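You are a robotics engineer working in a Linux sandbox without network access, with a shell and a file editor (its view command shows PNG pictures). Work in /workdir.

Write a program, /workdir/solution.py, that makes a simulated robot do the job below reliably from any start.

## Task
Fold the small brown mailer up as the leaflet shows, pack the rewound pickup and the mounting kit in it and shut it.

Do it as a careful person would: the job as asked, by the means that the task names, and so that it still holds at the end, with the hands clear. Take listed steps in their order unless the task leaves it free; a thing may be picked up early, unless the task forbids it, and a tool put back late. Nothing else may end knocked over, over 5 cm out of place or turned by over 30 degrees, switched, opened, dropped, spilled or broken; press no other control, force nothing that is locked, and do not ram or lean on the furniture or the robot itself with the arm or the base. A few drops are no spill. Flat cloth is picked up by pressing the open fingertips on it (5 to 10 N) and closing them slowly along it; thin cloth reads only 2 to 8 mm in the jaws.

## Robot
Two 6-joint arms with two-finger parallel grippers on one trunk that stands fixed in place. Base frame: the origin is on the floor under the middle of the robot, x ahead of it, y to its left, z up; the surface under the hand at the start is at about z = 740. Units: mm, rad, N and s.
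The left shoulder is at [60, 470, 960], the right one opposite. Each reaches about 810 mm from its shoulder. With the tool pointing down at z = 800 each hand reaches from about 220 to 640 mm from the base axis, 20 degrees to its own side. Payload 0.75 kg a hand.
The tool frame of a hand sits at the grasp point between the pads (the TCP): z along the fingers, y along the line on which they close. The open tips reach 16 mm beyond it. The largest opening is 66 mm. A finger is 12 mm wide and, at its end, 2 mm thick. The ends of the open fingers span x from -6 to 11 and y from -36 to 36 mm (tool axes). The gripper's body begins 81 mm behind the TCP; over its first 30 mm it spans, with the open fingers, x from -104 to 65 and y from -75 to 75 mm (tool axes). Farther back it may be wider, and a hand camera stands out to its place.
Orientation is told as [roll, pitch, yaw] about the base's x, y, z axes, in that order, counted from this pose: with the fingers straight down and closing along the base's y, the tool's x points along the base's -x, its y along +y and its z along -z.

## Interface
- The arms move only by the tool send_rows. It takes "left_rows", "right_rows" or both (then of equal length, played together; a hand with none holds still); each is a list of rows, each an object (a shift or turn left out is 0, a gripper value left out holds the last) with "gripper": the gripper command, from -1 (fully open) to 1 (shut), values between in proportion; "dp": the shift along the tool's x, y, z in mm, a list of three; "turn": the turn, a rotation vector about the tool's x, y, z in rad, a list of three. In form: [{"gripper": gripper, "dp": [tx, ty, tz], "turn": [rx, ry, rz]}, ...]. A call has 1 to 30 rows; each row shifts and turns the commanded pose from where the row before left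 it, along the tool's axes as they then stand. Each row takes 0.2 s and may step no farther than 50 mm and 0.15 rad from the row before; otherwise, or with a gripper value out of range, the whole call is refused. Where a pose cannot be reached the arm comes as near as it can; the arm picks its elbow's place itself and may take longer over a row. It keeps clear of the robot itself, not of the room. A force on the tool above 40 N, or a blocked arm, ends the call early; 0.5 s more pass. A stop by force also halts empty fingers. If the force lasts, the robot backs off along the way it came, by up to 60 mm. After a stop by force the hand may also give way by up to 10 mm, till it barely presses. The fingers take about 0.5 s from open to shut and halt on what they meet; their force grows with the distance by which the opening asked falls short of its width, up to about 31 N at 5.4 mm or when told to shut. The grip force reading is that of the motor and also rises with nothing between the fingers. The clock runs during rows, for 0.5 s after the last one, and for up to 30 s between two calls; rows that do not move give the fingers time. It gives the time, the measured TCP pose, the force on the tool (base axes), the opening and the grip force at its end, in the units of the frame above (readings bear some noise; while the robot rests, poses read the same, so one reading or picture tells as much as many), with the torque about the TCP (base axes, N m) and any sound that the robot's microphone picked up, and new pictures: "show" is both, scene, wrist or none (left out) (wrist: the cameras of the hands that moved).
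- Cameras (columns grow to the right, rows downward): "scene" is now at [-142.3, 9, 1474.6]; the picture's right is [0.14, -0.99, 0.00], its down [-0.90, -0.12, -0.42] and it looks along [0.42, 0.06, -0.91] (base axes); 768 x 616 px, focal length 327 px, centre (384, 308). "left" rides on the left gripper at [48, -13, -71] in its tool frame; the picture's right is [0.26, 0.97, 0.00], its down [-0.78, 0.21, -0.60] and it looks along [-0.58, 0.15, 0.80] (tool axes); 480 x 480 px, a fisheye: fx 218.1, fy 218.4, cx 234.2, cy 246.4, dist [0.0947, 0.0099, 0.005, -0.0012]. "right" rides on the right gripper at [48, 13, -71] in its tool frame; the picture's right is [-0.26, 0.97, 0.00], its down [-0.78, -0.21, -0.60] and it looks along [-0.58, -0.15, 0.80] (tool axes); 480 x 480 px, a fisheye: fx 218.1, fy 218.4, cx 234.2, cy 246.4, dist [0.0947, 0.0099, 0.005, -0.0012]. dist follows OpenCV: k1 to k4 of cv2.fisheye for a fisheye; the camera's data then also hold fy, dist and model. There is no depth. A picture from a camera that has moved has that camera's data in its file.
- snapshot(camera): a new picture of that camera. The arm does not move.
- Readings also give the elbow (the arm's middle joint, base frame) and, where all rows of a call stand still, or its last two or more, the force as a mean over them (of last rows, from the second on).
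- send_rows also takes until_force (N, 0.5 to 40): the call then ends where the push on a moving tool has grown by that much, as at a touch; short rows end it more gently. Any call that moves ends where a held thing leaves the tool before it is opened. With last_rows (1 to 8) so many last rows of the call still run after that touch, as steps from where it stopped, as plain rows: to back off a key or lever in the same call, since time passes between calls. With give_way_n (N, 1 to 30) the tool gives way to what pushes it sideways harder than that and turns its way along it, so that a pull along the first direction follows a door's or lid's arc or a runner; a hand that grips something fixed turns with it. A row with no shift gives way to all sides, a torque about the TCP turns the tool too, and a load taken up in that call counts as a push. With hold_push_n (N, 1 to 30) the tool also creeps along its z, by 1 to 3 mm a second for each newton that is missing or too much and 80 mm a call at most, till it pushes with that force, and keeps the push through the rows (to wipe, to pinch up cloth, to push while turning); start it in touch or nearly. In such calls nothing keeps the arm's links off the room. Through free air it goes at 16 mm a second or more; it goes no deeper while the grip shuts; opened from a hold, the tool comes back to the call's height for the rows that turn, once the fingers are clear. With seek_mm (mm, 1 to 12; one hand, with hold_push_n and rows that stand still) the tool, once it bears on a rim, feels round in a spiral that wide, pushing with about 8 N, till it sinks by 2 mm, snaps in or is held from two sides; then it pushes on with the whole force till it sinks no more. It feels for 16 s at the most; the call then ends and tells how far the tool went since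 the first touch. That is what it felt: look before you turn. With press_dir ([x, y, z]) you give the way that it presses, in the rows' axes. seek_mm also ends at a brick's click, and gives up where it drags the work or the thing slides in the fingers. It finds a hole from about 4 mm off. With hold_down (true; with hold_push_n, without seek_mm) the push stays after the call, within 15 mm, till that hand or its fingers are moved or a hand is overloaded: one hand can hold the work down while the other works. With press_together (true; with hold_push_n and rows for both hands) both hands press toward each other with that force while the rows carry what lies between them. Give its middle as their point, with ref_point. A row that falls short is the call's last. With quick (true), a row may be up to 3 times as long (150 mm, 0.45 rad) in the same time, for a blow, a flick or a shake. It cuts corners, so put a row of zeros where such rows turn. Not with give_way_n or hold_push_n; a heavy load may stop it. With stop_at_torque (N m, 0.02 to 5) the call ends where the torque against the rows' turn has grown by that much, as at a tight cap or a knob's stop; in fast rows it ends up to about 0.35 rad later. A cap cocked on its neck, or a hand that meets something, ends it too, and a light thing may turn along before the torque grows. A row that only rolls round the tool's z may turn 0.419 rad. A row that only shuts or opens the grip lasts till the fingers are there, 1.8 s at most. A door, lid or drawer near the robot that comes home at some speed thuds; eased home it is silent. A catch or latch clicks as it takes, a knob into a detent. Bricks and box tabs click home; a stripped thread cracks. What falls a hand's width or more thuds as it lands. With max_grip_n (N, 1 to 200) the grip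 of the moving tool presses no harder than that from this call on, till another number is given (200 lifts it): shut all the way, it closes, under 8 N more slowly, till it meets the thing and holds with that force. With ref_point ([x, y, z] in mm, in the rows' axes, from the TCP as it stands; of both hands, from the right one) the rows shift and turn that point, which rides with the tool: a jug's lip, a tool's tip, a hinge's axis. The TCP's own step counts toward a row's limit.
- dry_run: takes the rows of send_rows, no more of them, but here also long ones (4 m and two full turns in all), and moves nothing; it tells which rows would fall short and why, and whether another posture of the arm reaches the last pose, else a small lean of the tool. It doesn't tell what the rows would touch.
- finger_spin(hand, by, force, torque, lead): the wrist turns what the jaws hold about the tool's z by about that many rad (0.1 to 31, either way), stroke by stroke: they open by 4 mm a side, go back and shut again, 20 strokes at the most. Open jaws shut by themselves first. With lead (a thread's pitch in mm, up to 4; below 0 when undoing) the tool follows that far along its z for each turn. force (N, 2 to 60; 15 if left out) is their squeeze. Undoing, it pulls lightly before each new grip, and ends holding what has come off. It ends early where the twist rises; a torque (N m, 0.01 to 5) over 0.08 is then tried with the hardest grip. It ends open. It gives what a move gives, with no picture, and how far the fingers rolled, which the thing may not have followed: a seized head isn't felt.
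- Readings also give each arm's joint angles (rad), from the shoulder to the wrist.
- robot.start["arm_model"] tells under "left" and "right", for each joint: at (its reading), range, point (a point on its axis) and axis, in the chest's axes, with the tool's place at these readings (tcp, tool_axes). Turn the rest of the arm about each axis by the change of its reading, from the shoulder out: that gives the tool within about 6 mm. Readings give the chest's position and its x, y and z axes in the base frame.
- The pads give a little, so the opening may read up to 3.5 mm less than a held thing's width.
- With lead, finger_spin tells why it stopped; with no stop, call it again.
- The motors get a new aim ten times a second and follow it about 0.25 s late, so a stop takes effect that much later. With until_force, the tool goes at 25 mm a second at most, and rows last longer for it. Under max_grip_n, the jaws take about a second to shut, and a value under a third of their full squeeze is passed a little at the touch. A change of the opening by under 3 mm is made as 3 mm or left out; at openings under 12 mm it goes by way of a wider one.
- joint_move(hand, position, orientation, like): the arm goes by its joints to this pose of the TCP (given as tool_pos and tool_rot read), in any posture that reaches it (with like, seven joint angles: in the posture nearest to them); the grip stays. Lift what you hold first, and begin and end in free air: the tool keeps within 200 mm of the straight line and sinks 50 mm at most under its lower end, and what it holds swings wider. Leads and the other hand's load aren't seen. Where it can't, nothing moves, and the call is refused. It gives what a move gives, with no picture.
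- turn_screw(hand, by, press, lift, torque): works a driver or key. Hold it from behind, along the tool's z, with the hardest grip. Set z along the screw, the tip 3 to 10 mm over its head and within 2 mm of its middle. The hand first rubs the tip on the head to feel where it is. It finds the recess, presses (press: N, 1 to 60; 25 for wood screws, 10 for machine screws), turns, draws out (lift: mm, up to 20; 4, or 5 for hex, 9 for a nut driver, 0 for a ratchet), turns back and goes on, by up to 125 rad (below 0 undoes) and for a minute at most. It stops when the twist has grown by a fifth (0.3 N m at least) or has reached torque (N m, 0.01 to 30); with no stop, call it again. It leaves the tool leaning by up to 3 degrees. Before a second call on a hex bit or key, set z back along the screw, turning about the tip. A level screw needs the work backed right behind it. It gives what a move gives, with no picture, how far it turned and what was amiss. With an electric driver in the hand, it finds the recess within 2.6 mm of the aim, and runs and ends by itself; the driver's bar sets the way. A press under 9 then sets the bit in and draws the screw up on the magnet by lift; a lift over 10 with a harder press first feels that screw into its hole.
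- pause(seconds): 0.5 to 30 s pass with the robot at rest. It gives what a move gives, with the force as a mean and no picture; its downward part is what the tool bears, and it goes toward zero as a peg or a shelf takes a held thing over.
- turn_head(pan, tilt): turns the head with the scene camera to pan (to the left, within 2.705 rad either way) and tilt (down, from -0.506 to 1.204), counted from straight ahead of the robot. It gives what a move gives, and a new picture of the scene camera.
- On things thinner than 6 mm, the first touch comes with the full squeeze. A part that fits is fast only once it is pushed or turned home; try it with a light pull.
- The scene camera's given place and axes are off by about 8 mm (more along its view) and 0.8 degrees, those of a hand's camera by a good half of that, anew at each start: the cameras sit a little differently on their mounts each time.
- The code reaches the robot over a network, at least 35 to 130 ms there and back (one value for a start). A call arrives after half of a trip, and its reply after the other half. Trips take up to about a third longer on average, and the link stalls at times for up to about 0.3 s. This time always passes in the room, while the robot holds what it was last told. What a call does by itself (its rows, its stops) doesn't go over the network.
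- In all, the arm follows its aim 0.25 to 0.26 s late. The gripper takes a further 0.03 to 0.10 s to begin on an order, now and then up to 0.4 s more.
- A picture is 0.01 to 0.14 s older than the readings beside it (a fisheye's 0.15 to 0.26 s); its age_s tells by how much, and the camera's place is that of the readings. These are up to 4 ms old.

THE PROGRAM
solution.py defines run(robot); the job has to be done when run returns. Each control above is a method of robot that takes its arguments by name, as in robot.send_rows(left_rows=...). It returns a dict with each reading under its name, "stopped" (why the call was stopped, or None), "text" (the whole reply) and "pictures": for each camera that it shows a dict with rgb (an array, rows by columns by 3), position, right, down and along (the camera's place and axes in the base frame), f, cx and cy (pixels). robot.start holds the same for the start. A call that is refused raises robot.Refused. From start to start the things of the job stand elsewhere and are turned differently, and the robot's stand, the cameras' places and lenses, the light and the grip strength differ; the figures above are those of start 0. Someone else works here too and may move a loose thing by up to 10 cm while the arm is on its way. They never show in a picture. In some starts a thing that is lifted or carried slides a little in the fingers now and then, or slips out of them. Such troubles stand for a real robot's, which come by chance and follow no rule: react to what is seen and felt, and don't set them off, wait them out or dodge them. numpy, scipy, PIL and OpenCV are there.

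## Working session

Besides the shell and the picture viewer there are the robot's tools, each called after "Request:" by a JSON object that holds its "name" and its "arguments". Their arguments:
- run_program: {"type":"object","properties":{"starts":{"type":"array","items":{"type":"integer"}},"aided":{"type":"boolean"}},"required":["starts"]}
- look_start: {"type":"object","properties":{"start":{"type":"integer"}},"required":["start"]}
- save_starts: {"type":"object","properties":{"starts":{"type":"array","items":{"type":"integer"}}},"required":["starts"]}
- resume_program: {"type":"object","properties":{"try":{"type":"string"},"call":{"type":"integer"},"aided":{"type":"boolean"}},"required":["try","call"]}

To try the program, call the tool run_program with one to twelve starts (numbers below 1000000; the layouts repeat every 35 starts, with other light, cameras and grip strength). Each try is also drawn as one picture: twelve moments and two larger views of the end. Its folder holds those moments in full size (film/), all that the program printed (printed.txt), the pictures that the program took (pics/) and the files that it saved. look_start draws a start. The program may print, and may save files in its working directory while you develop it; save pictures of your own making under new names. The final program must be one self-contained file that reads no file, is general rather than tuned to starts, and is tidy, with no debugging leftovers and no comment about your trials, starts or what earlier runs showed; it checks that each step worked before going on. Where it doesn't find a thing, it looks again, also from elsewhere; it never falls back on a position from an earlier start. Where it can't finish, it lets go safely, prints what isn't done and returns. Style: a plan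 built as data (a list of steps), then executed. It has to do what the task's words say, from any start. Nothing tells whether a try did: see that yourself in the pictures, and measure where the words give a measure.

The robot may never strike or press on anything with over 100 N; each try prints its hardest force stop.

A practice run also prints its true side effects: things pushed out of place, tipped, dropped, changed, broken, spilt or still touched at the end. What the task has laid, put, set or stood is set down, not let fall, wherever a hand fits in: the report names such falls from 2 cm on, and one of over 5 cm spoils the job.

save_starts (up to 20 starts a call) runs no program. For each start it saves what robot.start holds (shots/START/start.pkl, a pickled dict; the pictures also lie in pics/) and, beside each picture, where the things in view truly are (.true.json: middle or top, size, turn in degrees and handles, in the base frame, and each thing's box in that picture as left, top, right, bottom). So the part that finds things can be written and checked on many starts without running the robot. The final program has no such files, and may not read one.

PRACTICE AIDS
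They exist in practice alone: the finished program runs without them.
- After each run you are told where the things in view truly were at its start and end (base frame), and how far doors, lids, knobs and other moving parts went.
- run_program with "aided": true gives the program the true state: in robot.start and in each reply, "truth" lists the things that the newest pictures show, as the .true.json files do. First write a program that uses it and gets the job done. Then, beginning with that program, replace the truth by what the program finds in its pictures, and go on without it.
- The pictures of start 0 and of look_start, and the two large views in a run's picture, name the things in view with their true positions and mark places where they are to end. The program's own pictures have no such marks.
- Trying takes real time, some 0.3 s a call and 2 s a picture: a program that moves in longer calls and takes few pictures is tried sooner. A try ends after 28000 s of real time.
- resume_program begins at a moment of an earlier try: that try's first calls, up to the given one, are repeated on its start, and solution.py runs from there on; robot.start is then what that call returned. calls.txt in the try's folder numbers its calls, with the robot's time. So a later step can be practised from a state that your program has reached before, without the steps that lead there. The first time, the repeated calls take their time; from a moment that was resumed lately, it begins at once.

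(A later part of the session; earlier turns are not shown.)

Request:
{"name": "run_program", "arguments": {"starts": [35,37,39,41,43,45,48,49,50,51,54,79], "aided": true}}

```text
start 35: the program ran to its end; ended at 1170 s after 663 calls; force stops 0; side effects: none; picture: runs/063_start35/film.png
truly, at the start (base frame, mm): small brown mailer middle [365.0, 230.0, 741.0], turned -84.0 degrees; rewound pickup middle [447.0, -158.0, 756.0], turned 76.0 degrees; small brown mailer inside top [369.0, 231.0, 743.0], turned -84.0 degrees; mounting kit middle [368.0, -138.0, 756.0], turned 76.0 degrees; small brown mailer left back ear middle [433.0, 341.0, 741.0], turned to 0.0 degrees (shut 90.0, open 0.0); small brown mailer back wall middle [446.0, 239.0, 741.0], turned to -0.0 degrees (shut 90.0, open 0.0); small brown mailer left outer wall middle [353.0, 343.0, 741.0], turned to -0.0 degrees (shut 90.0, open 0.0); small brown mailer left lid wing middle [514.0, 341.0, 741.0], turned to 0.0 degrees (shut 90.0, open 0.0); small brown mailer left wall top middle [349.0, 375.0, 741.0], turned to -0.0 degrees (shut 90.0, open 0.0); small brown mailer lid middle [525.0, 248.0, 741.0], turned to -0.0 degrees (shut 90.0, open 0.0); small brown mailer left inner wall middle [345.0, 407.0, 741.0], turned to -0.0 degrees (shut 90.0, open 0.0); small brown mailer left front ear middle [275.0, 323.0, 741.0], turned to -0.0 degrees (shut 90.0, open 0.0); small brown mailer right inner wall middle [385.0, 53.0, 741.0], turned to -0.0 degrees (shut 90.0, open 0.0); small brown mailer front wall middle [285.0, 221.0, 741.0], turned to 0.0 degrees (shut 90.0, open 0.0); small brown mailer right back ear middle [456.0, 137.0, 741.0], turned to 0.0 degrees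 (shut 90.0, open 0.0); small brown mailer right wall top middle [381.0, 85.0, 741.0], turned to -0.0 degrees (shut 90.0, open 0.0)
truly, at the end (base frame, mm): small brown mailer inside top [372.0, 70.0, 743.0], turned -90.0 degrees; small brown mailer left wall top middle [368.0, 151.0, 801.0], turned to 83.0 degrees (shut 90.0, open 0.0); small brown mailer left outer wall middle [368.0, 154.0, 771.0], turned to 89.6 degrees (shut 90.0, open 0.0); small brown mailer left inner wall middle [368.0, 147.0, 773.0], turned to 96.2 degrees (shut 90.0, open 0.0); order board middle [407.0, -150.0, 744.0], turned 78.0 degrees; red band t-shirt middle [677.0, -323.0, 777.0], its own corners (two of the hem, then the upper outer ends) [[736.0, -297.0, 741.0], [686.0, -344.0, 741.0], [572.0, -311.0, 745.0], [651.0, -282.0, 741.0]], the middle of its top edge [665.0, -309.0, 816.0], 16% lying open; small brown mailer lid middle [369.0, 71.0, 798.0], turned to 91.5 degrees (shut 90.0, open 0.0)
truly, parts that move: small brown mailer left back ear turns from 90 (shut) to 0 (open) degrees: 0 at the start, -38.6 to 143.8 on the way, 89.5 at the end; small brown mailer back wall turns from 90 (shut) to 0 (open) degrees: -0 at the start, -0 to 146.1 on the way, 91.1 at the end; small brown mailer left outer wall turns from 90 (shut) to 0 (open) degrees: -0 at the start, -0 to 90.6 on the way, 89.6 at the end; small brown mailer left lid wing turns from 90 (shut) to 0 (open) degrees: 0 at the start, 0 to 151.1 on the way, 89.6 at the end; small brown mailer left wall top turns from 90 (shut) to 0 (open) degrees: -0 at the start, -0.6 to 95.9 on the way, 83 at the end; small brown mailer lid turns from 90 (shut) to 0 (open) degrees: -0 at the start, -2.6 to 91.5 on the way, 91.5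 at the end; small brown mailer left inner wall turns from 90 (shut) to 0 (open) degrees: -0 at the start, -0 to 104.3 on the way, 96.2 at the end; small brown mailer left front ear turns from 90 (shut) to 0 (open) degrees: -0 at the start, -38.9 to 144.2 on the way, 89.4 at the end

start 37: the program ran to its end; ended at 1209 s after 686 calls; force stops 0; side effects: none; picture: runs/063_start37/film.png
truly, at the start (base frame, mm): small brown mailer middle [355.0, 94.0, 741.0], turned -126.0 degrees; rewound pickup middle [365.0, -243.0, 756.0], turned -134.0 degrees; small brown mailer inside top [359.0, 92.0, 743.0], turned -126.0 degrees; mounting kit middle [424.0, -299.0, 756.0], turned -134.0 degrees; order board middle [397.0, -273.0, 744.0], turned -134.0 degrees; small brown mailer front wall middle [290.0, 141.0, 741.0], turned to 0.0 degrees (shut 90.0, open 0.0); small brown mailer back wall middle [421.0, 46.0, 741.0], turned to -0.0 degrees (shut 90.0, open 0.0); small brown mailer right outer wall middle [289.0, 3.0, 741.0], turned to -0.0 degrees (shut 90.0, open 0.0); small brown mailer right front ear middle [231.0, 58.0, 741.0], turned to -0.0 degrees (shut 90.0, open 0.0); small brown mailer right back ear middle [360.0, -36.0, 741.0], turned to 0.0 degrees (shut 90.0, open 0.0); small brown mailer left outer wall middle [422.0, 185.0, 741.0], turned to -0.0 degrees (shut 90.0, open 0.0); small brown mailer right wall top middle [270.0, -24.0, 741.0], turned to -0.0 degrees (shut 90.0, open 0.0); small brown mailer left front ear middle [351.0, 224.0, 741.0], turned to -0.0 degrees (shut 90.0, open 0.0); small brown mailer left back ear middle [480.0, 130.0, 741.0], turned to 0.0 degrees (shut 90.0, open 0.0); small brown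 mailer right lid wing middle [430.0, -76.0, 741.0], turned to 0.0 degrees (shut 90.0, open 0.0); small brown mailer right inner wall middle [251.0, -50.0, 741.0], turned to -0.0 degrees (shut 90.0, open 0.0)
truly, at the end (base frame, mm): order board middle [395.0, -282.0, 744.0], turned -134.0 degrees; red band t-shirt middle [677.0, -473.0, 777.0], its own corners (two of the hem, then the upper outer ends) [[736.0, -447.0, 741.0], [686.0, -494.0, 741.0], [572.0, -461.0, 745.0], [651.0, -432.0, 741.0]], the middle of its top edge [665.0, -459.0, 816.0], 16% lying open; small brown mailer left wall top middle [361.0, 99.0, 801.0], turned to 83.7 degrees (shut 90.0, open 0.0); small brown mailer left outer wall middle [361.0, 102.0, 771.0], turned to 89.6 degrees (shut 90.0, open 0.0); small brown mailer left inner wall middle [361.0, 95.0, 773.0], turned to 95.5 degrees (shut 90.0, open 0.0); small brown mailer right wall top middle [357.0, -62.0, 801.0], turned to 85.6 degrees (shut 90.0, open 0.0)
truly, parts that move: small brown mailer front wall turns from 90 (shut) to 0 (open) degrees: 0 at the start, 0 to 147 on the way, 89.3 at the end; small brown mailer back wall turns from 90 (shut) to 0 (open) degrees: -0 at the start, -0 to 146.2 on the way, 91.2 at the end; small brown mailer right outer wall turns from 90 (shut) to 0 (open) degrees: -0 at the start, -7.1 to 90.5 on the way, 89.5 at the end; small brown mailer right front ear turns from 90 (shut) to 0 (open) degrees: -0 at the start, -30 to 140.2 on the way, 89.4 at the end; small brown mailer right back ear turns from 90 (shut) to 0 (open) degrees: 0 at the start, -27.3 to 152.7 on the way, 89.5 at the end; small brown mailer left outer wall turns from 90 (shut) to 0 (open) degrees: -0 at the start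, -0 to 91 on the way, 89.6 at the end; small brown mailer right wall top turns from 90 (shut) to 0 (open) degrees: -0 at the start, -0.3 to 98.2 on the way, 85.6 at the end; small brown mailer left front ear turns from 90 (shut) to 0 (open) degrees: -0 at the start, -38.8 to 144.2 on the way, 89.4 at the end

start 39: the program ran to its end; ended at 1160 s after 642 calls; force stops 0; side effects: none; picture: runs/063_start39/film.png
truly, at the start (base frame, mm): small brown mailer middle [332.0, 243.0, 741.0], turned -61.0 degrees; rewound pickup middle [432.0, -97.0, 756.0], turned 75.0 degrees; small brown mailer inside top [335.0, 245.0, 743.0], turned -61.0 degrees; mounting kit middle [353.0, -76.0, 756.0], turned 75.0 degrees; small brown mailer back wall middle [403.0, 282.0, 741.0], turned to -0.0 degrees (shut 90.0, open 0.0); small brown mailer left back ear middle [352.0, 371.0, 741.0], turned to 0.0 degrees (shut 90.0, open 0.0); small brown mailer left outer wall middle [278.0, 342.0, 741.0], turned to -0.0 degrees (shut 90.0, open 0.0); small brown mailer front wall middle [261.0, 205.0, 741.0], turned to 0.0 degrees (shut 90.0, open 0.0); small brown mailer left wall top middle [262.0, 371.0, 741.0], turned to -0.0 degrees (shut 90.0, open 0.0); small brown mailer lid middle [472.0, 320.0, 741.0], turned to -0.0 degrees (shut 90.0, open 0.0); small brown mailer right back ear middle [451.0, 191.0, 741.0], turned to 0.0 degrees (shut 90.0, open 0.0); small brown mailer left front ear middle [213.0, 295.0, 741.0], turned to -0.0 degrees (shut 90.0, open 0.0); small brown mailer right outer wall middle [386.0, 144.0, 741.0], turned to -0.0 degrees (shut 90.0, open 0.0); small brown mailer left lid wing middle [428.0, 402.0, 741.0], turned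 to 0.0 degrees (shut 90.0, open 0.0); small brown mailer left inner wall middle [246.0, 399.0, 741.0], turned to -0.0 degrees (shut 90.0, open 0.0); small brown mailer right front ear middle [311.0, 115.0, 741.0], turned to -0.0 degrees (shut 90.0, open 0.0)
truly, at the end (base frame, mm): small brown mailer inside top [367.0, 130.0, 743.0], turned -91.0 degrees; small brown mailer left wall top middle [365.0, 211.0, 801.0], turned to 82.1 degrees (shut 90.0, open 0.0); small brown mailer left outer wall middle [365.0, 214.0, 771.0], turned to 89.6 degrees (shut 90.0, open 0.0); small brown mailer left inner wall middle [364.0, 207.0, 773.0], turned to 97.1 degrees (shut 90.0, open 0.0); red band t-shirt middle [627.0, -323.0, 777.0], its own corners (two of the hem, then the upper outer ends) [[686.0, -297.0, 741.0], [636.0, -344.0, 741.0], [522.0, -311.0, 745.0], [601.0, -282.0, 741.0]], the middle of its top edge [615.0, -309.0, 816.0], 16% lying open; small brown mailer lid middle [363.0, 130.0, 798.0], turned to 91.5 degrees (shut 90.0, open 0.0); small brown mailer front wall middle [311.0, 131.0, 771.0], turned to 89.3 degrees (shut 90.0, open 0.0)
truly, parts that move: small brown mailer back wall turns from 90 (shut) to 0 (open) degrees: -0 at the start, -0 to 146.2 on the way, 91.1 at the end; small brown mailer left back ear turns from 90 (shut) to 0 (open) degrees: 0 at the start, -38.6 to 144.6 on the way, 89.5 at the end; small brown mailer left outer wall turns from 90 (shut) to 0 (open) degrees: -0 at the start, -0 to 90.6 on the way, 89.6 at the end; small brown mailer front wall turns from 90 (shut) to 0 (open) degrees: 0 at the start, 0 to 147.1 on the way, 89.3 at the end; small brown mailer left wall top turns from 90 (shut) to 0 (open) degrees: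 -0 at the start, -0.1 to 96.8 on the way, 82.1 at the end; small brown mailer lid turns from 90 (shut) to 0 (open) degrees: -0 at the start, -3 to 91.5 on the way, 91.5 at the end; small brown mailer right back ear turns from 90 (shut) to 0 (open) degrees: 0 at the start, -27.2 to 146.1 on the way, 89.4 at the end; small brown mailer left front ear turns from 90 (shut) to 0 (open) degrees: -0 at the start, -39.1 to 142.9 on the way, 89.4 at the end

start 41: the program ran to its end; ended at 1025 s after 593 calls; force stops 0; side effects: parcel goods was pushed out of place; picture: runs/063_start41/film.png
truly, at the start (base frame, mm): small brown mailer middle [340.0, 142.0, 741.0], turned -65.0 degrees; rewound pickup middle [318.0, -162.0, 756.0], turned -139.0 degrees; small brown mailer inside top [344.0, 144.0, 743.0], turned -65.0 degrees; mounting kit middle [372.0, -225.0, 756.0], turned -139.0 degrees; small brown mailer front wall middle [267.0, 108.0, 741.0], turned to 0.0 degrees (shut 90.0, open 0.0); small brown mailer back wall middle [414.0, 176.0, 741.0], turned to -0.0 degrees (shut 90.0, open 0.0); small brown mailer left outer wall middle [293.0, 245.0, 741.0], turned to -0.0 degrees (shut 90.0, open 0.0); small brown mailer right outer wall middle [387.0, 39.0, 741.0], turned to -0.0 degrees (shut 90.0, open 0.0); small brown mailer left front ear middle [225.0, 202.0, 741.0], turned to -0.0 degrees (shut 90.0, open 0.0); small brown mailer right front ear middle [311.0, 16.0, 741.0], turned to -0.0 degrees (shut 90.0, open 0.0); small brown mailer left back ear middle [369.0, 268.0, 741.0], turned to 0.0 degrees (shut 90.0, open 0.0); small brown mailer right back ear middle [455.0, 82.0, 741.0], turned to 0.0 degrees (shut 90.0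, open 0.0); small brown mailer left wall top middle [279.0, 275.0, 741.0], turned to -0.0 degrees (shut 90.0, open 0.0); small brown mailer right wall top middle [401.0, 10.0, 741.0], turned to -0.0 degrees (shut 90.0, open 0.0); small brown mailer left inner wall middle [266.0, 304.0, 741.0], turned to -0.0 degrees (shut 90.0, open 0.0); small brown mailer right inner wall middle [414.0, -19.0, 741.0], turned to -0.0 degrees (shut 90.0, open 0.0)
truly, at the end (base frame, mm): small brown mailer middle [390.0, 26.0, 741.0], turned -88.0 degrees; rewound pickup middle [367.0, -305.0, 756.0], turned -136.0 degrees; small brown mailer inside top [394.0, 26.0, 743.0], turned -88.0 degrees; mounting kit middle [424.0, -366.0, 756.0], turned -135.0 degrees; small brown mailer left wall top middle [387.0, 106.0, 801.0], turned to 87.8 degrees (shut 90.0, open 0.0); small brown mailer right wall top middle [394.0, -95.0, 791.0], turned to 32.4 degrees (shut 90.0, open 0.0); small brown mailer left lid wing middle [439.0, 121.0, 851.0], turned to 1.3 degrees (shut 90.0, open 0.0); small brown mailer right inner wall middle [393.0, -69.0, 806.0], turned to 72.8 degrees (shut 90.0, open 0.0); small brown mailer right lid wing middle [446.0, -66.0, 851.0], turned to 1.3 degrees (shut 90.0, open 0.0); small brown mailer left front ear middle [358.0, 105.0, 770.0], turned to 89.4 degrees (shut 90.0, open 0.0); small brown mailer left outer wall middle [387.0, 109.0, 771.0], turned to 89.5 degrees (shut 90.0, open 0.0); small brown mailer left inner wall middle [387.0, 102.0, 772.0], turned to 91.4 degrees (shut 90.0, open 0.0); small brown mailer right outer wall middle [394.0, -76.0, 765.0], turned to 51.5 degrees (shut 90.0, open 0.0); small brown mailer left back ear middle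 [416.0, 107.0, 770.0], turned to 89.4 degrees (shut 90.0, open 0.0); small brown mailer right front ear middle [364.0, -57.0, 770.0], turned to 86.3 degrees (shut 90.0, open 0.0); small brown mailer right back ear middle [422.0, -54.0, 770.0], turned to 87.4 degrees (shut 90.0, open 0.0)
truly, parts that move: small brown mailer front wall turns from 90 (shut) to 0 (open) degrees: 0 at the start, 0 to 146.8 on the way, 90 at the end; small brown mailer back wall turns from 90 (shut) to 0 (open) degrees: -0 at the start, -0 to 146.2 on the way, 89.5 at the end; small brown mailer left outer wall turns from 90 (shut) to 0 (open) degrees: -0 at the start, -0 to 91.5 on the way, 89.5 at the end; small brown mailer right outer wall turns from 90 (shut) to 0 (open) degrees: -0 at the start, -7.3 to 90.5 on the way, 51.5 at the end; small brown mailer left front ear turns from 90 (shut) to 0 (open) degrees: -0 at the start, -38.8 to 141.8 on the way, 89.4 at the end; small brown mailer right front ear turns from 90 (shut) to 0 (open) degrees: -0 at the start, -29.5 to 140.5 on the way, 86.3 at the end; small brown mailer left back ear turns from 90 (shut) to 0 (open) degrees: 0 at the start, -37.6 to 142.7 on the way, 89.4 at the end; small brown mailer right back ear turns from 90 (shut) to 0 (open) degrees: 0 at the start, -27.1 to 147.3 on the way, 87.4 at the end

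start 43: the program ran to its end; ended at 1340 s after 749 calls; force stops 0; side effects: none; picture: runs/063_start43/film.png
truly, at the start (base frame, mm): small brown mailer middle [281.0, 155.0, 741.0], turned -93.0 degrees; rewound pickup middle [384.0, -156.0, 756.0], turned 121.0 degrees; small brown mailer inside top [285.0, 155.0, 743.0], turned -93.0 degrees; mounting kit middle [313.0, -198.0, 756.0], turned 121.0 degrees; small brown mailer back wall middle [362.0, 151.0, 741.0], turned to -0.0 degrees (shut 90.0, open 0.0); small brown mailer lid middle [441.0, 147.0, 741.0], turned to -0.0 degrees (shut 90.0, open 0.0); small brown mailer left back ear middle [366.0, 253.0, 741.0], turned to 0.0 degrees (shut 90.0, open 0.0); order board middle [346.0, -178.0, 744.0], turned 121.0 degrees; small brown mailer left lid wing middle [446.0, 240.0, 741.0], turned to 0.0 degrees (shut 90.0, open 0.0); small brown mailer right back ear middle [355.0, 49.0, 741.0], turned to 0.0 degrees (shut 90.0, open 0.0); small brown mailer right lid wing middle [437.0, 53.0, 741.0], turned to 0.0 degrees (shut 90.0, open 0.0); small brown mailer tuck flap middle [517.0, 143.0, 741.0], turned to -0.0 degrees (shut 90.0, open 0.0); small brown mailer left outer wall middle [287.0, 268.0, 741.0], turned to -0.0 degrees (shut 90.0, open 0.0); small brown mailer right inner wall middle [272.0, -23.0, 741.0], turned to -0.0 degrees (shut 90.0, open 0.0); small brown mailer right outer wall middle [275.0, 42.0, 741.0], turned to -0.0 degrees (shut 90.0, open 0.0); small brown mailer left wall top middle [288.0, 301.0, 741.0], turned to -0.0 degrees (shut 90.0, open 0.0)
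truly, at the end (base frame, mm): red band t-shirt middle [627.0, -373.0, 777.0], its own corners (two of the hem, then the upper outer ends) [[686.0, -347.0, 741.0], [636.0, -394.0, 741.0], [522.0, -361.0, 745.0], [601.0, -332.0, 741.0]], the middle of its top edge [615.0, -359.0, 816.0], 16% lying open; order board middle [347.0, -177.0, 744.0], turned 121.0 degrees; small brown mailer left wall top middle [354.0, 119.0, 801.0], turned to 82.9 degrees (shut 90.0, open 0.0); small brown mailer left outer wall middle [354.0, 122.0, 771.0], turned to 89.6 degrees (shut 90.0, open 0.0); small brown mailer left inner wall middle [354.0, 115.0, 773.0], turned to 96.3 degrees (shut 90.0, open 0.0)
truly, parts that move: small brown mailer back wall turns from 90 (shut) to 0 (open) degrees: -0 at the start, -0 to 146 on the way, 91.1 at the end; small brown mailer lid turns from 90 (shut) to 0 (open) degrees: -0 at the start, -2.7 to 91.5 on the way, 91.5 at the end; small brown mailer left back ear turns from 90 (shut) to 0 (open) degrees: 0 at the start, -37 to 145.1 on the way, 89.5 at the end; small brown mailer left lid wing turns from 90 (shut) to 0 (open) degrees: 0 at the start, 0 to 153.6 on the way, 91.2 at the end; small brown mailer right back ear turns from 90 (shut) to 0 (open) degrees: 0 at the start, -26.2 to 148.1 on the way, 89.4 at the end; small brown mailer right lid wing turns from 90 (shut) to 0 (open) degrees: 0 at the start, 0 to 153.7 on the way, 91.3 at the end; small brown mailer tuck flap turns from 90 (shut) to 0 (open) degrees: -0 at the start, -1.3 to 111.5 on the way, 88 at the end; small brown mailer left outer wall turns from 90 (shut) to 0 (open) degrees: -0 at the start, -0 to 91 on the way, 89.6 at the end

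start 45: the program ran to its end; ended at 1403 s after 846 calls; force stops 0; side effects: none; picture: runs/063_start45/film.png
truly, at the start (base frame, mm): small brown mailer middle [280.0, 57.0, 741.0], turned -51.0 degrees; rewound pickup middle [325.0, -245.0, 756.0], turned -127.0 degrees; small brown mailer inside top [283.0, 59.0, 743.0], turned -51.0 degrees; mounting kit middle [390.0, -295.0, 756.0], turned -127.0 degrees; order board middle [360.0, -272.0, 744.0], turned -127.0 degrees; small brown mailer front wall middle [217.0, 6.0, 741.0], turned to 0.0 degrees (shut 90.0, open 0.0); small brown mailer right outer wall middle [350.0, -32.0, 741.0], turned to -0.0 degrees (shut 90.0, open 0.0); small brown mailer right front ear middle [281.0, -73.0, 741.0], turned to -0.0 degrees (shut 90.0, open 0.0); small brown mailer back wall middle [343.0, 107.0, 741.0], turned to -0.0 degrees (shut 90.0, open 0.0); small brown mailer right wall top middle [371.0, -57.0, 741.0], turned to -0.0 degrees (shut 90.0, open 0.0); small brown mailer right back ear middle [406.0, 26.0, 741.0], turned to 0.0 degrees (shut 90.0, open 0.0); small brown mailer right inner wall middle [390.0, -82.0, 741.0], turned to -0.0 degrees (shut 90.0, open 0.0); small brown mailer left outer wall middle [209.0, 145.0, 741.0], turned to -0.0 degrees (shut 90.0, open 0.0); small brown mailer left front ear middle [154.0, 87.0, 741.0], turned to -0.0 degrees (shut 90.0, open 0.0); small brown mailer left back ear middle [278.0, 186.0, 741.0], turned to 0.0 degrees (shut 90.0, open 0.0); small brown mailer lid middle [405.0, 157.0, 741.0], turned to -0.0 degrees (shut 90.0, open 0.0)
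truly, at the end (base frame, mm): order board middle [354.0, -275.0, 744.0], turned -128.0 degrees; red band t-shirt middle [627.0, -473.0, 777.0], its own corners (two of the hem, then the upper outer ends) [[686.0, -447.0, 741.0], [636.0, -494.0, 741.0], [522.0, -461.0, 745.0], [601.0, -432.0, 741.0]], the middle of its top edge [615.0, -459.0, 816.0], 16% lying open; blue shorts middle [664.0, 647.0, 771.0], its own corners (two of the hem, then the upper outer ends) [[631.0, 594.0, 741.0], [731.0, 555.0, 741.0], [733.0, 731.0, 741.0], [602.0, 674.0, 742.0]], the middle of its top edge [579.0, 732.0, 741.0], 20% lying open; small brown mailer left wall top middle [368.0, 93.0, 801.0], turned to 89.7 degrees (shut 90.0, open 0.0); small brown mailer left outer wall middle [368.0, 97.0, 771.0], turned to 89.5 degrees (shut 90.0, open 0.0); small brown mailer left inner wall middle [368.0, 90.0, 772.0], turned to 89.6 degrees (shut 90.0, open 0.0); small brown mailer left lid wing middle [369.0, 85.0, 777.0], turned to 90.1 degrees (shut 90.0, open 0.0); small brown mailer right wall top middle [362.0, -67.0, 801.0], turned to 83.5 degrees (shut 90.0, open 0.0)
truly, parts that move: small brown mailer front wall turns from 90 (shut) to 0 (open) degrees: 0 at the start, 0 to 146.9 on the way, 89.3 at the end; small brown mailer right outer wall turns from 90 (shut) to 0 (open) degrees: -0 at the start, -7 to 90.5 on the way, 89.6 at the end; small brown mailer right front ear turns from 90 (shut) to 0 (open) degrees: -0 at the start, -29.8 to 140.6 on the way, 89.4 at the end; small brown mailer back wall turns from 90 (shut) to 0 (open) degrees: -0 at the start, -0 to 146.3 on the way, 91.2 at the end; small brown mailer right wall top turns from 90 (shut) to 0 (open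) degrees: -0 at the start, -0.6 to 98.3 on the way, 83.5 at the end; small brown mailer right back ear turns from 90 (shut) to 0 (open) degrees: 0 at the start, -27.4 to 145.9 on the way, 89.5 at the end; small brown mailer right inner wall turns from 90 (shut) to 0 (open) degrees: -0 at the start, -0 to 108.9 on the way, 95.8 at the end; small brown mailer left outer wall turns from 90 (shut) to 0 (open) degrees: -0 at the start, -0.1 to 91.2 on the way, 89.5 at the end

start 48: the program ran to its end; ended at 922 s after 512 calls; force stops 0; side effects: parcel goods was pushed out of place; picture: runs/063_start48/film.png
truly, at the start (base frame, mm): small brown mailer middle [371.0, 176.0, 741.0], turned -57.0 degrees; rewound pickup middle [391.0, -192.0, 756.0], turned 10.0 degrees; small brown mailer inside top [374.0, 179.0, 743.0], turned -57.0 degrees; mounting kit middle [377.0, -111.0, 756.0], turned 10.0 degrees; order board middle [383.0, -149.0, 744.0], turned 10.0 degrees; small brown mailer right front ear middle [361.0, 47.0, 741.0], turned to -0.0 degrees (shut 90.0, open 0.0); small brown mailer right inner wall middle [469.0, 28.0, 741.0], turned to -0.0 degrees (shut 90.0, open 0.0); small brown mailer right wall top middle [451.0, 55.0, 741.0], turned to -0.0 degrees (shut 90.0, open 0.0); small brown mailer right outer wall middle [433.0, 82.0, 741.0], turned to -0.0 degrees (shut 90.0, open 0.0); small brown mailer front wall middle [303.0, 132.0, 741.0], turned to 0.0 degrees (shut 90.0, open 0.0); small brown mailer left front ear middle [248.0, 218.0, 741.0], turned to -0.0 degrees (shut 90.0, open 0.0); small brown mailer left outer wall middle [309.0, 271.0, 741.0], turned to -0.0 degrees (shut 90.0, open 0.0); small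 brown mailer back wall middle [439.0, 221.0, 741.0], turned to -0.0 degrees (shut 90.0, open 0.0); small brown mailer left wall top middle [291.0, 298.0, 741.0], turned to -0.0 degrees (shut 90.0, open 0.0); small brown mailer right back ear middle [494.0, 135.0, 741.0], turned to 0.0 degrees (shut 90.0, open 0.0); small brown mailer left back ear middle [381.0, 306.0, 741.0], turned to 0.0 degrees (shut 90.0, open 0.0)
truly, at the end (base frame, mm): small brown mailer middle [396.0, 16.0, 741.0], turned -92.0 degrees; rewound pickup middle [398.0, -389.0, 756.0], turned -1.0 degrees; small brown mailer inside top [400.0, 16.0, 743.0], turned -92.0 degrees; mounting kit middle [400.0, -307.0, 756.0], turned -1.0 degrees; small brown mailer right wall top middle [389.0, -129.0, 742.0], turned to 0.4 degrees (shut 90.0, open 0.0); small brown mailer right outer wall middle [391.0, -97.0, 742.0], turned to 0.0 degrees (shut 90.0, open 0.0); small brown mailer right front ear middle [331.0, -83.0, 769.0], turned to -12.9 degrees (shut 90.0, open 0.0); small brown mailer right back ear middle [451.0, -88.0, 769.0], turned to -10.8 degrees (shut 90.0, open 0.0); small brown mailer right inner wall middle [388.0, -161.0, 742.0], turned to 0.1 degrees (shut 90.0, open 0.0); small brown mailer right lid wing middle [457.0, -80.0, 850.0], turned to 0.0 degrees (shut 90.0, open 0.0); small brown mailer left wall top middle [401.0, 136.0, 791.0], turned to 45.1 degrees (shut 90.0, open 0.0); small brown mailer left inner wall middle [400.0, 108.0, 804.0], turned to 64.9 degrees (shut 90.0, open 0.0); small brown mailer left lid wing middle [465.0, 107.0, 850.0], turned to 1.4 degrees (shut 90.0, open 0.0); small brown mailer left outer wall middle [400.0, 118.0, 765.0], turned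 to 51.3 degrees (shut 90.0, open 0.0); small brown mailer front wall middle [340.0, 19.0, 770.0], turned to 82.0 degrees (shut 90.0, open 0.0); small brown mailer back wall middle [451.0, 14.0, 771.0], turned to 82.1 degrees (shut 90.0, open 0.0)
truly, parts that move: small brown mailer right front ear turns from 90 (shut) to 0 (open) degrees: -0 at the start, -28.3 to 1.4 on the way, -12.9 at the end; small brown mailer right inner wall turns from 90 (shut) to 0 (open) degrees: -0 at the start, -0 to 0.2 on the way, 0.1 at the end; small brown mailer right wall top turns from 90 (shut) to 0 (open) degrees: -0 at the start, -0.1 to 5.2 on the way, 0.4 at the end; small brown mailer right outer wall turns from 90 (shut) to 0 (open) degrees: -0 at the start, -6.8 to 0.4 on the way, 0 at the end; small brown mailer front wall turns from 90 (shut) to 0 (open) degrees: 0 at the start, 0 to 146.4 on the way, 82 at the end; small brown mailer left front ear turns from 90 (shut) to 0 (open) degrees: -0 at the start, -38.8 to 138.6 on the way, 89.4 at the end; small brown mailer left outer wall turns from 90 (shut) to 0 (open) degrees: -0 at the start, -0.1 to 91.4 on the way, 51.3 at the end; small brown mailer back wall turns from 90 (shut) to 0 (open) degrees: -0 at the start, -0 to 145.7 on the way, 82.1 at the end

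start 49: the program ran to its end; ended at 990 s after 560 calls; force stops 0; side effects: parcel goods was pushed out of place; picture: runs/063_start49/film.png
truly, at the start (base frame, mm): small brown mailer middle [342.0, 125.0, 741.0], turned -77.0 degrees; rewound pickup middle [375.0, -221.0, 756.0], turned 44.0 degrees; small brown mailer inside top [346.0, 126.0, 743.0], turned -77.0 degrees; mounting kit middle [318.0, -162.0, 756.0], turned 44.0 degrees; small brown mailer front wall middle [263.0, 107.0, 741.0], turned to 0.0 degrees (shut 90.0, open 0.0); small brown mailer back wall middle [421.0, 144.0, 741.0], turned to -0.0 degrees (shut 90.0, open 0.0); small brown mailer left outer wall middle [316.0, 235.0, 741.0], turned to -0.0 degrees (shut 90.0, open 0.0); small brown mailer left front ear middle [241.0, 207.0, 741.0], turned to -0.0 degrees (shut 90.0, open 0.0); small brown mailer right outer wall middle [368.0, 15.0, 741.0], turned to -0.0 degrees (shut 90.0, open 0.0); small brown mailer left back ear middle [396.0, 243.0, 741.0], turned to 0.0 degrees (shut 90.0, open 0.0); small brown mailer right front ear middle [288.0, 7.0, 741.0], turned to -0.0 degrees (shut 90.0, open 0.0); small brown mailer left wall top middle [309.0, 267.0, 741.0], turned to -0.0 degrees (shut 90.0, open 0.0); small brown mailer right back ear middle [443.0, 44.0, 741.0], turned to 0.0 degrees (shut 90.0, open 0.0); small brown mailer right wall top middle [375.0, -17.0, 741.0], turned to -0.0 degrees (shut 90.0, open 0.0); small brown mailer lid middle [498.0, 162.0, 741.0], turned to -0.0 degrees (shut 90.0, open 0.0); small brown mailer left inner wall middle [302.0, 298.0, 741.0], turned to -0.0 degrees (shut 90.0, open 0.0)
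truly, at the end (base frame, mm): small brown mailer middle [380.0, 21.0, 741.0], turned -86.0 degrees; rewound pickup middle [428.0, -370.0, 756.0], turned 49.0 degrees; small brown mailer inside top [384.0, 21.0, 743.0], turned -86.0 degrees; mounting kit middle [368.0, -277.0, 756.0], turned 49.0 degrees; small brown mailer right inner wall middle [387.0, -73.0, 811.0], turned to 35.4 degrees (shut 90.0, open 0.0); small brown mailer right lid wing middle [438.0, -69.0, 851.0], turned to 1.4 degrees (shut 90.0, open 0.0); small brown mailer right wall top middle [389.0, -97.0, 791.0], turned to 58.0 degrees (shut 90.0, open 0.0); small brown mailer right front ear middle [358.0, -62.0, 769.0], turned to 86.9 degrees (shut 90.0, open 0.0); small brown mailer right outer wall middle [388.0, -80.0, 765.0], turned to 51.7 degrees (shut 90.0, open 0.0); small brown mailer lid middle [432.0, 25.0, 850.0], turned to -0.1 degrees (shut 90.0, open 0.0); small brown mailer right back ear middle [415.0, -57.0, 770.0], turned to 88.3 degrees (shut 90.0, open 0.0); small brown mailer left wall top middle [375.0, 101.0, 801.0], turned to 84.0 degrees (shut 90.0, open 0.0); small brown mailer left lid wing middle [425.0, 118.0, 851.0], turned to 1.3 degrees (shut 90.0, open 0.0); small brown mailer tuck flap middle [433.0, 25.0, 926.0], turned to 0.7 degrees (shut 90.0, open 0.0); small brown mailer front wall middle [329.0, 18.0, 771.0], turned to 90.8 degrees (shut 90.0, open 0.0); small brown mailer left outer wall middle [375.0, 104.0, 771.0], turned to 89.5 degrees (shut 90.0, open 0.0)
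truly, parts that move: small brown mailer front wall turns from 90 (shut) to 0 (open) degrees: 0 at the start, 0 to 147.1 on the way, 90.8 at the end; small brown mailer back wall turns from 90 (shut) to 0 (open) degrees: -0 at the start, -0 to 146.3 on the way, 89.8 at the end; small brown mailer left outer wall turns from 90 (shut) to 0 (open) degrees: -0 at the start, -0.1 to 91.2 on the way, 89.5 at the end; small brown mailer left front ear turns from 90 (shut) to 0 (open) degrees: -0 at the start, -38.8 to 143.4 on the way, 89.4 at the end; small brown mailer right outer wall turns from 90 (shut) to 0 (open) degrees: -0 at the start, -5.8 to 90.8 on the way, 51.7 at the end; small brown mailer left back ear turns from 90 (shut) to 0 (open) degrees: 0 at the start, -37.2 to 144.9 on the way, 89.4 at the end; small brown mailer right front ear turns from 90 (shut) to 0 (open) degrees: -0 at the start, -30.4 to 142.4 on the way, 86.9 at the end; small brown mailer left wall top turns from 90 (shut) to 0 (open) degrees: -0 at the start, -0.1 to 93.4 on the way, 84 at the end

start 50: the program ran to its end; ended at 1136 s after 632 calls; force stops 0; side effects: none; picture: runs/063_start50/film.png
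truly, at the start (base frame, mm): small brown mailer middle [327.0, 102.0, 741.0], turned -64.0 degrees; rewound pickup middle [320.0, -186.0, 756.0], turned -148.0 degrees; small brown mailer inside top [331.0, 104.0, 743.0], turned -64.0 degrees; mounting kit middle [363.0, -256.0, 756.0], turned -148.0 degrees; order board middle [343.0, -223.0, 744.0], turned -148.0 degrees; small brown mailer front wall middle [255.0, 66.0, 741.0], turned to 0.0 degrees (shut 90.0, open 0.0); small brown mailer right inner wall middle [406.0, -57.0, 741.0], turned to -0.0 degrees (shut 90.0, open 0.0); small brown mailer right front ear middle [302.0, -25.0, 741.0], turned to -0.0 degrees (shut 90.0, open 0.0); small brown mailer right wall top middle [392.0, -29.0, 741.0], turned to -0.0 degrees (shut 90.0, open 0.0); small brown mailer right outer wall middle [378.0, 1.0, 741.0], turned to -0.0 degrees (shut 90.0, open 0.0); small brown mailer left front ear middle [211.0, 159.0, 741.0], turned to -0.0 degrees (shut 90.0, open 0.0); small brown mailer back wall middle [400.0, 138.0, 741.0], turned to -0.0 degrees (shut 90.0, open 0.0); small brown mailer left outer wall middle [277.0, 203.0, 741.0], turned to -0.0 degrees (shut 90.0, open 0.0); small brown mailer right back ear middle [444.0, 46.0, 741.0], turned to 0.0 degrees (shut 90.0, open 0.0); small brown mailer left wall top middle [263.0, 233.0, 741.0], turned to -0.0 degrees (shut 90.0, open 0.0); small brown mailer left back ear middle [353.0, 229.0, 741.0], turned to 0.0 degrees (shut 90.0, open 0.0)
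truly, at the end (base frame, mm): order board middle [347.0, -225.0, 744.0], turned -147.0 degrees; red band t-shirt middle [677.0, -423.0, 777.0], its own corners (two of the hem, then the upper outer ends) [[736.0, -397.0, 741.0], [686.0, -444.0, 741.0], [572.0, -411.0, 745.0], [651.0, -382.0, 741.0]], the middle of its top edge [665.0, -409.0, 816.0], 16% lying open; small brown mailer left wall top middle [362.0, 94.0, 801.0], turned to 81.7 degrees (shut 90.0, open 0.0); small brown mailer left outer wall middle [362.0, 97.0, 771.0], turned to 89.6 degrees (shut 90.0, open 0.0); small brown mailer left inner wall middle [362.0, 90.0, 773.0], turned to 97.5 degrees (shut 90.0, open 0.0); small brown mailer right wall top middle [358.0, -67.0, 801.0], turned to 82.1 degrees (shut 90.0, open 0.0)
truly, parts that move: small brown mailer front wall turns from 90 (shut) to 0 (open) degrees: 0 at the start, 0 to 146.7 on the way, 89.3 at the end; small brown mailer right inner wall turns from 90 (shut) to 0 (open) degrees: -0 at the start, -0 to 99.4 on the way, 97.2 at the end; small brown mailer right front ear turns from 90 (shut) to 0 (open) degrees: -0 at the start, -29.1 to 140.2 on the way, 89.4 at the end; small brown mailer right wall top turns from 90 (shut) to 0 (open) degrees: -0 at the start, -0.6 to 98.1 on the way, 82.1 at the end; small brown mailer right outer wall turns from 90 (shut) to 0 (open) degrees: -0 at the start, -5.2 to 90.5 on the way, 89.6 at the end; small brown mailer left front ear turns from 90 (shut) to 0 (open) degrees: -0 at the start, -38.9 to 145.1 on the way, 89.4 at the end; small brown mailer back wall turns from 90 (shut) to 0 (open) degrees: -0 at the start, -0 to 146.3 on the way, 91.2 at the end; small brown mailer left outer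 wall turns from 90 (shut) to 0 (open) degrees: -0 at the start, -0.1 to 91.8 on the way, 89.6 at the end

start 51: the program ran to its end; ended at 996 s after 581 calls; force stops 0; side effects: parcel goods was pushed out of place; picture: runs/063_start51/film.png
truly, at the start (base frame, mm): small brown mailer middle [325.0, 238.0, 741.0], turned -110.0 degrees; rewound pickup middle [313.0, -106.0, 756.0], turned -151.0 degrees; small brown mailer inside top [329.0, 237.0, 743.0], turned -110.0 degrees; mounting kit middle [353.0, -178.0, 756.0], turned -151.0 degrees; small brown mailer right inner wall middle [265.0, 71.0, 741.0], turned to -0.0 degrees (shut 90.0, open 0.0); small brown mailer right wall top middle [275.0, 101.0, 741.0], turned to -0.0 degrees (shut 90.0, open 0.0); order board middle [335.0, -145.0, 744.0], turned -151.0 degrees; small brown mailer right outer wall middle [287.0, 132.0, 741.0], turned to -0.0 degrees (shut 90.0, open 0.0); small brown mailer right back ear middle [365.0, 115.0, 741.0], turned to 0.0 degrees (shut 90.0, open 0.0); small brown mailer right lid wing middle [444.0, 96.0, 741.0], turned to 0.0 degrees (shut 90.0, open 0.0); small brown mailer right front ear middle [215.0, 168.0, 741.0], turned to -0.0 degrees (shut 90.0, open 0.0); small brown mailer back wall middle [401.0, 210.0, 741.0], turned to -0.0 degrees (shut 90.0, open 0.0); small brown mailer front wall middle [249.0, 265.0, 741.0], turned to 0.0 degrees (shut 90.0, open 0.0); small brown mailer left back ear middle [434.0, 307.0, 741.0], turned to 0.0 degrees (shut 90.0, open 0.0); small brown mailer left outer wall middle [363.0, 344.0, 741.0], turned to -0.0 degrees (shut 90.0, open 0.0); small brown mailer lid middle [476.0, 184.0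, 741.0], turned to -0.0 degrees (shut 90.0, open 0.0)
truly, at the end (base frame, mm): small brown mailer middle [395.0, 21.0, 741.0], turned -84.0 degrees; rewound pickup middle [372.0, -300.0, 756.0], turned -146.0 degrees; small brown mailer inside top [399.0, 22.0, 743.0], turned -84.0 degrees; mounting kit middle [419.0, -368.0, 756.0], turned -146.0 degrees; small brown mailer right inner wall middle [406.0, -73.0, 811.0], turned to 35.3 degrees (shut 90.0, open 0.0); small brown mailer right lid wing middle [457.0, -66.0, 851.0], turned to 1.2 degrees (shut 90.0, open 0.0); small brown mailer right wall top middle [409.0, -98.0, 791.0], turned to 58.0 degrees (shut 90.0, open 0.0); small brown mailer right front ear middle [376.0, -63.0, 769.0], turned to 86.4 degrees (shut 90.0, open 0.0); small brown mailer left wall top middle [386.0, 101.0, 801.0], turned to 85.1 degrees (shut 90.0, open 0.0); small brown mailer right outer wall middle [407.0, -80.0, 765.0], turned to 50.8 degrees (shut 90.0, open 0.0); small brown mailer left lid wing middle [435.0, 120.0, 851.0], turned to 1.3 degrees (shut 90.0, open 0.0); small brown mailer lid middle [447.0, 27.0, 850.0], turned to 0.0 degrees (shut 90.0, open 0.0); small brown mailer right back ear middle [433.0, -56.0, 770.0], turned to 87.5 degrees (shut 90.0, open 0.0); small brown mailer front wall middle [344.0, 15.0, 771.0], turned to 90.2 degrees (shut 90.0, open 0.0); small brown mailer tuck flap middle [446.0, 27.0, 926.0], turned to 0.9 degrees (shut 90.0, open 0.0); small brown mailer left outer wall middle [386.0, 104.0, 771.0], turned to 89.5 degrees (shut 90.0, open 0.0)
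truly, parts that move: small brown mailer right inner wall turns from 90 (shut) to 0 (open) degrees: -0 at the start, -0 to 63 on the way, 35.3 at the end; small brown mailer right wall top turns from 90 (shut) to 0 (open) degrees: -0 at the start, -0.3 to 98.3 on the way, 58 at the end; small brown mailer right outer wall turns from 90 (shut) to 0 (open) degrees: -0 at the start, -3.5 to 90.5 on the way, 50.8 at the end; small brown mailer right back ear turns from 90 (shut) to 0 (open) degrees: 0 at the start, -25.6 to 147.2 on the way, 87.5 at the end; small brown mailer right lid wing turns from 90 (shut) to 0 (open) degrees: 0 at the start, 0 to 1.2 on the way, 1.2 at the end; small brown mailer right front ear turns from 90 (shut) to 0 (open) degrees: -0 at the start, -24.2 to 140 on the way, 86.4 at the end; small brown mailer back wall turns from 90 (shut) to 0 (open) degrees: -0 at the start, -0 to 145.8 on the way, 90 at the end; small brown mailer front wall turns from 90 (shut) to 0 (open) degrees: 0 at the start, 0 to 146.3 on the way, 90.2 at the end

start 54: the program ran to its end; ended at 1088 s after 613 calls; force stops 0; side effects: parcel goods was pushed out of place; picture: runs/063_start54/film.png
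truly, at the start (base frame, mm): small brown mailer middle [438.0, 120.0, 741.0], turned -60.0 degrees; rewound pickup middle [441.0, -153.0, 756.0], turned 120.0 degrees; small brown mailer inside top [442.0, 122.0, 743.0], turned -60.0 degrees; mounting kit middle [370.0, -194.0, 756.0], turned 120.0 degrees; small brown mailer left outer wall middle [381.0, 218.0, 741.0], turned to -0.0 degrees (shut 90.0, open 0.0); small brown mailer left wall top middle [365.0, 246.0, 741.0], turned to -0.0 degrees (shut 90.0, open 0.0); order board middle [403.0, -175.0, 744.0], turned 120.0 degrees; small brown mailer left front ear middle [318.0, 169.0, 741.0], turned to -0.0 degrees (shut 90.0, open 0.0); small brown mailer left inner wall middle [349.0, 274.0, 741.0], turned to -0.0 degrees (shut 90.0, open 0.0); small brown mailer left back ear middle [456.0, 248.0, 741.0], turned to 0.0 degrees (shut 90.0, open 0.0); small brown mailer front wall middle [368.0, 79.0, 741.0], turned to 0.0 degrees (shut 90.0, open 0.0); small brown mailer right front ear middle [421.0, -9.0, 741.0], turned to -0.0 degrees (shut 90.0, open 0.0); small brown mailer back wall middle [508.0, 161.0, 741.0], turned to -0.0 degrees (shut 90.0, open 0.0); small brown mailer right inner wall middle [527.0, -34.0, 741.0], turned to -0.0 degrees (shut 90.0, open 0.0); small brown mailer right wall top middle [511.0, -6.0, 741.0], turned to -0.0 degrees (shut 90.0, open 0.0); small brown mailer left lid wing middle [530.0, 281.0, 741.0], turned to 0.0 degrees (shut 90.0, open 0.0)
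truly, at the end (base frame, mm): small brown mailer middle [413.0, 14.0, 741.0], turned -93.0 degrees; rewound pickup middle [435.0, -333.0, 756.0], turned 120.0 degrees; small brown mailer inside top [417.0, 14.0, 743.0], turned -93.0 degrees; mounting kit middle [363.0, -373.0, 756.0], turned 120.0 degrees; small brown mailer right wall top middle [407.0, -105.0, 791.0], turned to 53.1 degrees (shut 90.0, open 0.0); small brown mailer right lid wing middle [460.0, -82.0, 851.0], turned to 1.3 degrees (shut 90.0, open 0.0); small brown mailer left lid wing middle [470.0, 105.0, 851.0], turned to 1.3 degrees (shut 90.0, open 0.0); small brown mailer right inner wall middle [409.0, -77.0, 803.0], turned to 57.3 degrees (shut 90.0, open 0.0); small brown mailer left wall top middle [418.0, 94.0, 801.0], turned to 85.0 degrees (shut 90.0, open 0.0); small brown mailer right outer wall middle [408.0, -88.0, 765.0], turned to 51.4 degrees (shut 90.0, open 0.0); small brown mailer right front ear middle [380.0, -66.0, 770.0], turned to 85.9 degrees (shut 90.0, open 0.0); small brown mailer left outer wall middle [418.0, 98.0, 771.0], turned to 89.5 degrees (shut 90.0, open 0.0); small brown mailer left front ear middle [388.0, 96.0, 770.0], turned to 89.4 degrees (shut 90.0, open 0.0); small brown mailer left inner wall middle [417.0, 90.0, 772.0], turned to 94.2 degrees (shut 90.0, open 0.0); small brown mailer left back ear middle [447.0, 93.0, 770.0], turned to 89.4 degrees (shut 90.0, open 0.0); small brown mailer lid middle [465.0, 11.0, 850.0], turned to 0.4 degrees (shut 90.0, open 0.0)
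truly, parts that move: small brown mailer left outer wall turns from 90 (shut) to 0 (open) degrees: -0 at the start, -0 to 91.2 on the way, 89.5 at the end; small brown mailer left wall top turns from 90 (shut) to 0 (open) degrees: -0 at the start, -0 to 90.8 on the way, 85 at the end; small brown mailer left front ear turns from 90 (shut) to 0 (open) degrees: -0 at the start, -38.3 to 138.8 on the way, 89.4 at the end; small brown mailer left inner wall turns from 90 (shut) to 0 (open) degrees: -0 at the start, -0 to 110 on the way, 94.2 at the end; small brown mailer left back ear turns from 90 (shut) to 0 (open) degrees: 0 at the start, -38.3 to 143.9 on the way, 89.4 at the end; small brown mailer front wall turns from 90 (shut) to 0 (open) degrees: 0 at the start, 0 to 146.5 on the way, 89.5 at the end; small brown mailer right front ear turns from 90 (shut) to 0 (open) degrees: -0 at the start, -28.6 to 138.7 on the way, 85.9 at the end; small brown mailer back wall turns from 90 (shut) to 0 (open) degrees: -0 at the start, -0 to 146.1 on the way, 89.7 at the end

start 79: the program ran to its end; ended at 1226 s after 705 calls; force stops 0; side effects: parcel goods was pushed out of place; picture: runs/063_start79/film.png
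truly, at the start (base frame, mm): small brown mailer middle [360.0, 234.0, 741.0], turned -62.0 degrees; rewound pickup middle [323.0, -141.0, 756.0], turned -108.0 degrees; small brown mailer inside top [364.0, 236.0, 743.0], turned -62.0 degrees; mounting kit middle [401.0, -167.0, 756.0], turned -108.0 degrees; small brown mailer left lid wing middle [459.0, 392.0, 741.0], turned to 0.0 degrees (shut 90.0, open 0.0); small brown mailer left back ear middle [383.0, 362.0, 741.0], turned to 0.0 degrees (shut 90.0, open 0.0); small brown mailer lid middle [502.0, 309.0, 741.0], turned to -0.0 degrees (shut 90.0, open 0.0); small brown mailer back wall middle [432.0, 272.0, 741.0], turned to -0.0 degrees (shut 90.0, open 0.0); small brown mailer tuck flap middle [569.0, 344.0, 741.0], turned to -0.0 degrees (shut 90.0, open 0.0); small brown mailer left outer wall middle [308.0, 334.0, 741.0], turned to -0.0 degrees (shut 90.0, open 0.0); small brown mailer left wall top middle [292.0, 363.0, 741.0], turned to -0.0 degrees (shut 90.0, open 0.0); order board middle [365.0, -155.0, 744.0], turned -108.0 degrees; small brown mailer left inner wall middle [277.0, 392.0, 741.0], turned to -0.0 degrees (shut 90.0, open 0.0); small brown mailer right lid wing middle [546.0, 227.0, 741.0], turned to 0.0 degrees (shut 90.0, open 0.0); small brown mailer right front ear middle [338.0, 107.0, 741.0], turned to -0.0 degrees (shut 90.0, open 0.0); small brown mailer right inner wall middle [443.0, 77.0, 741.0], turned to -0.0 degrees (shut 90.0, open 0.0)
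truly, at the end (base frame, mm): small brown mailer middle [390.0, 27.0, 741.0], turned -91.0 degrees; rewound pickup middle [357.0, -327.0, 756.0], turned -108.0 degrees; small brown mailer inside top [394.0, 27.0, 743.0], turned -91.0 degrees; mounting kit middle [435.0, -353.0, 756.0], turned -108.0 degrees; small brown mailer left inner wall middle [392.0, 121.0, 801.0], turned to 65.1 degrees (shut 90.0, open 0.0); small brown mailer right wall top middle [389.0, -93.0, 791.0], turned to 31.9 degrees (shut 90.0, open 0.0); small brown mailer left wall top middle [392.0, 149.0, 789.0], turned to 50.1 degrees (shut 90.0, open 0.0); small brown mailer left lid wing middle [452.0, 120.0, 850.0], turned to 1.3 degrees (shut 90.0, open 0.0); small brown mailer right inner wall middle [389.0, -67.0, 806.0], turned to 72.2 degrees (shut 90.0, open 0.0); small brown mailer right lid wing middle [450.0, -67.0, 850.0], turned to 0.2 degrees (shut 90.0, open 0.0); small brown mailer left front ear middle [361.0, 109.0, 770.0], turned to 85.7 degrees (shut 90.0, open 0.0); small brown mailer left outer wall middle [392.0, 130.0, 764.0], turned to 48.7 degrees (shut 90.0, open 0.0); small brown mailer right outer wall middle [389.0, -75.0, 765.0], turned to 51.6 degrees (shut 90.0, open 0.0); small brown mailer left back ear middle [423.0, 108.0, 771.0], turned to 85.1 degrees (shut 90.0, open 0.0); small brown mailer right front ear middle [359.0, -55.0, 770.0], turned to 84.4 degrees (shut 90.0, open 0.0); small brown mailer right back ear middle [421.0, -54.0, 771.0], turned to 87.9 degrees (shut 90.0, open 0.0)
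truly, parts that move: small brown mailer left lid wing turns from 90 (shut) to 0 (open) degrees: 0 at the start, 0 to 8.3 on the way, 1.3 at the end; small brown mailer left back ear turns from 90 (shut) to 0 (open) degrees: 0 at the start, -38.7 to 143.3 on the way, 85.1 at the end; small brown mailer lid turns from 90 (shut) to 0 (open) degrees: -0 at the start, -0.2 to 5.3 on the way, -0.2 at the end; small brown mailer back wall turns from 90 (shut) to 0 (open) degrees: -0 at the start, -0 to 146.4 on the way, 85.2 at the end; small brown mailer tuck flap turns from 90 (shut) to 0 (open) degrees: -0 at the start, -0 to -0 on the way, 0 at the end; small brown mailer left outer wall turns from 90 (shut) to 0 (open) degrees: -0 at the start, -0 to 91.2 on the way, 48.7 at the end; small brown mailer left wall top turns from 90 (shut) to 0 (open) degrees: -0 at the start, -0.5 to 97.2 on the way, 50.1 at the end; small brown mailer left inner wall turns from 90 (shut) to 0 (open) degrees: -0 at the start, -0 to 110.1 on the way, 65.1 at the end
```

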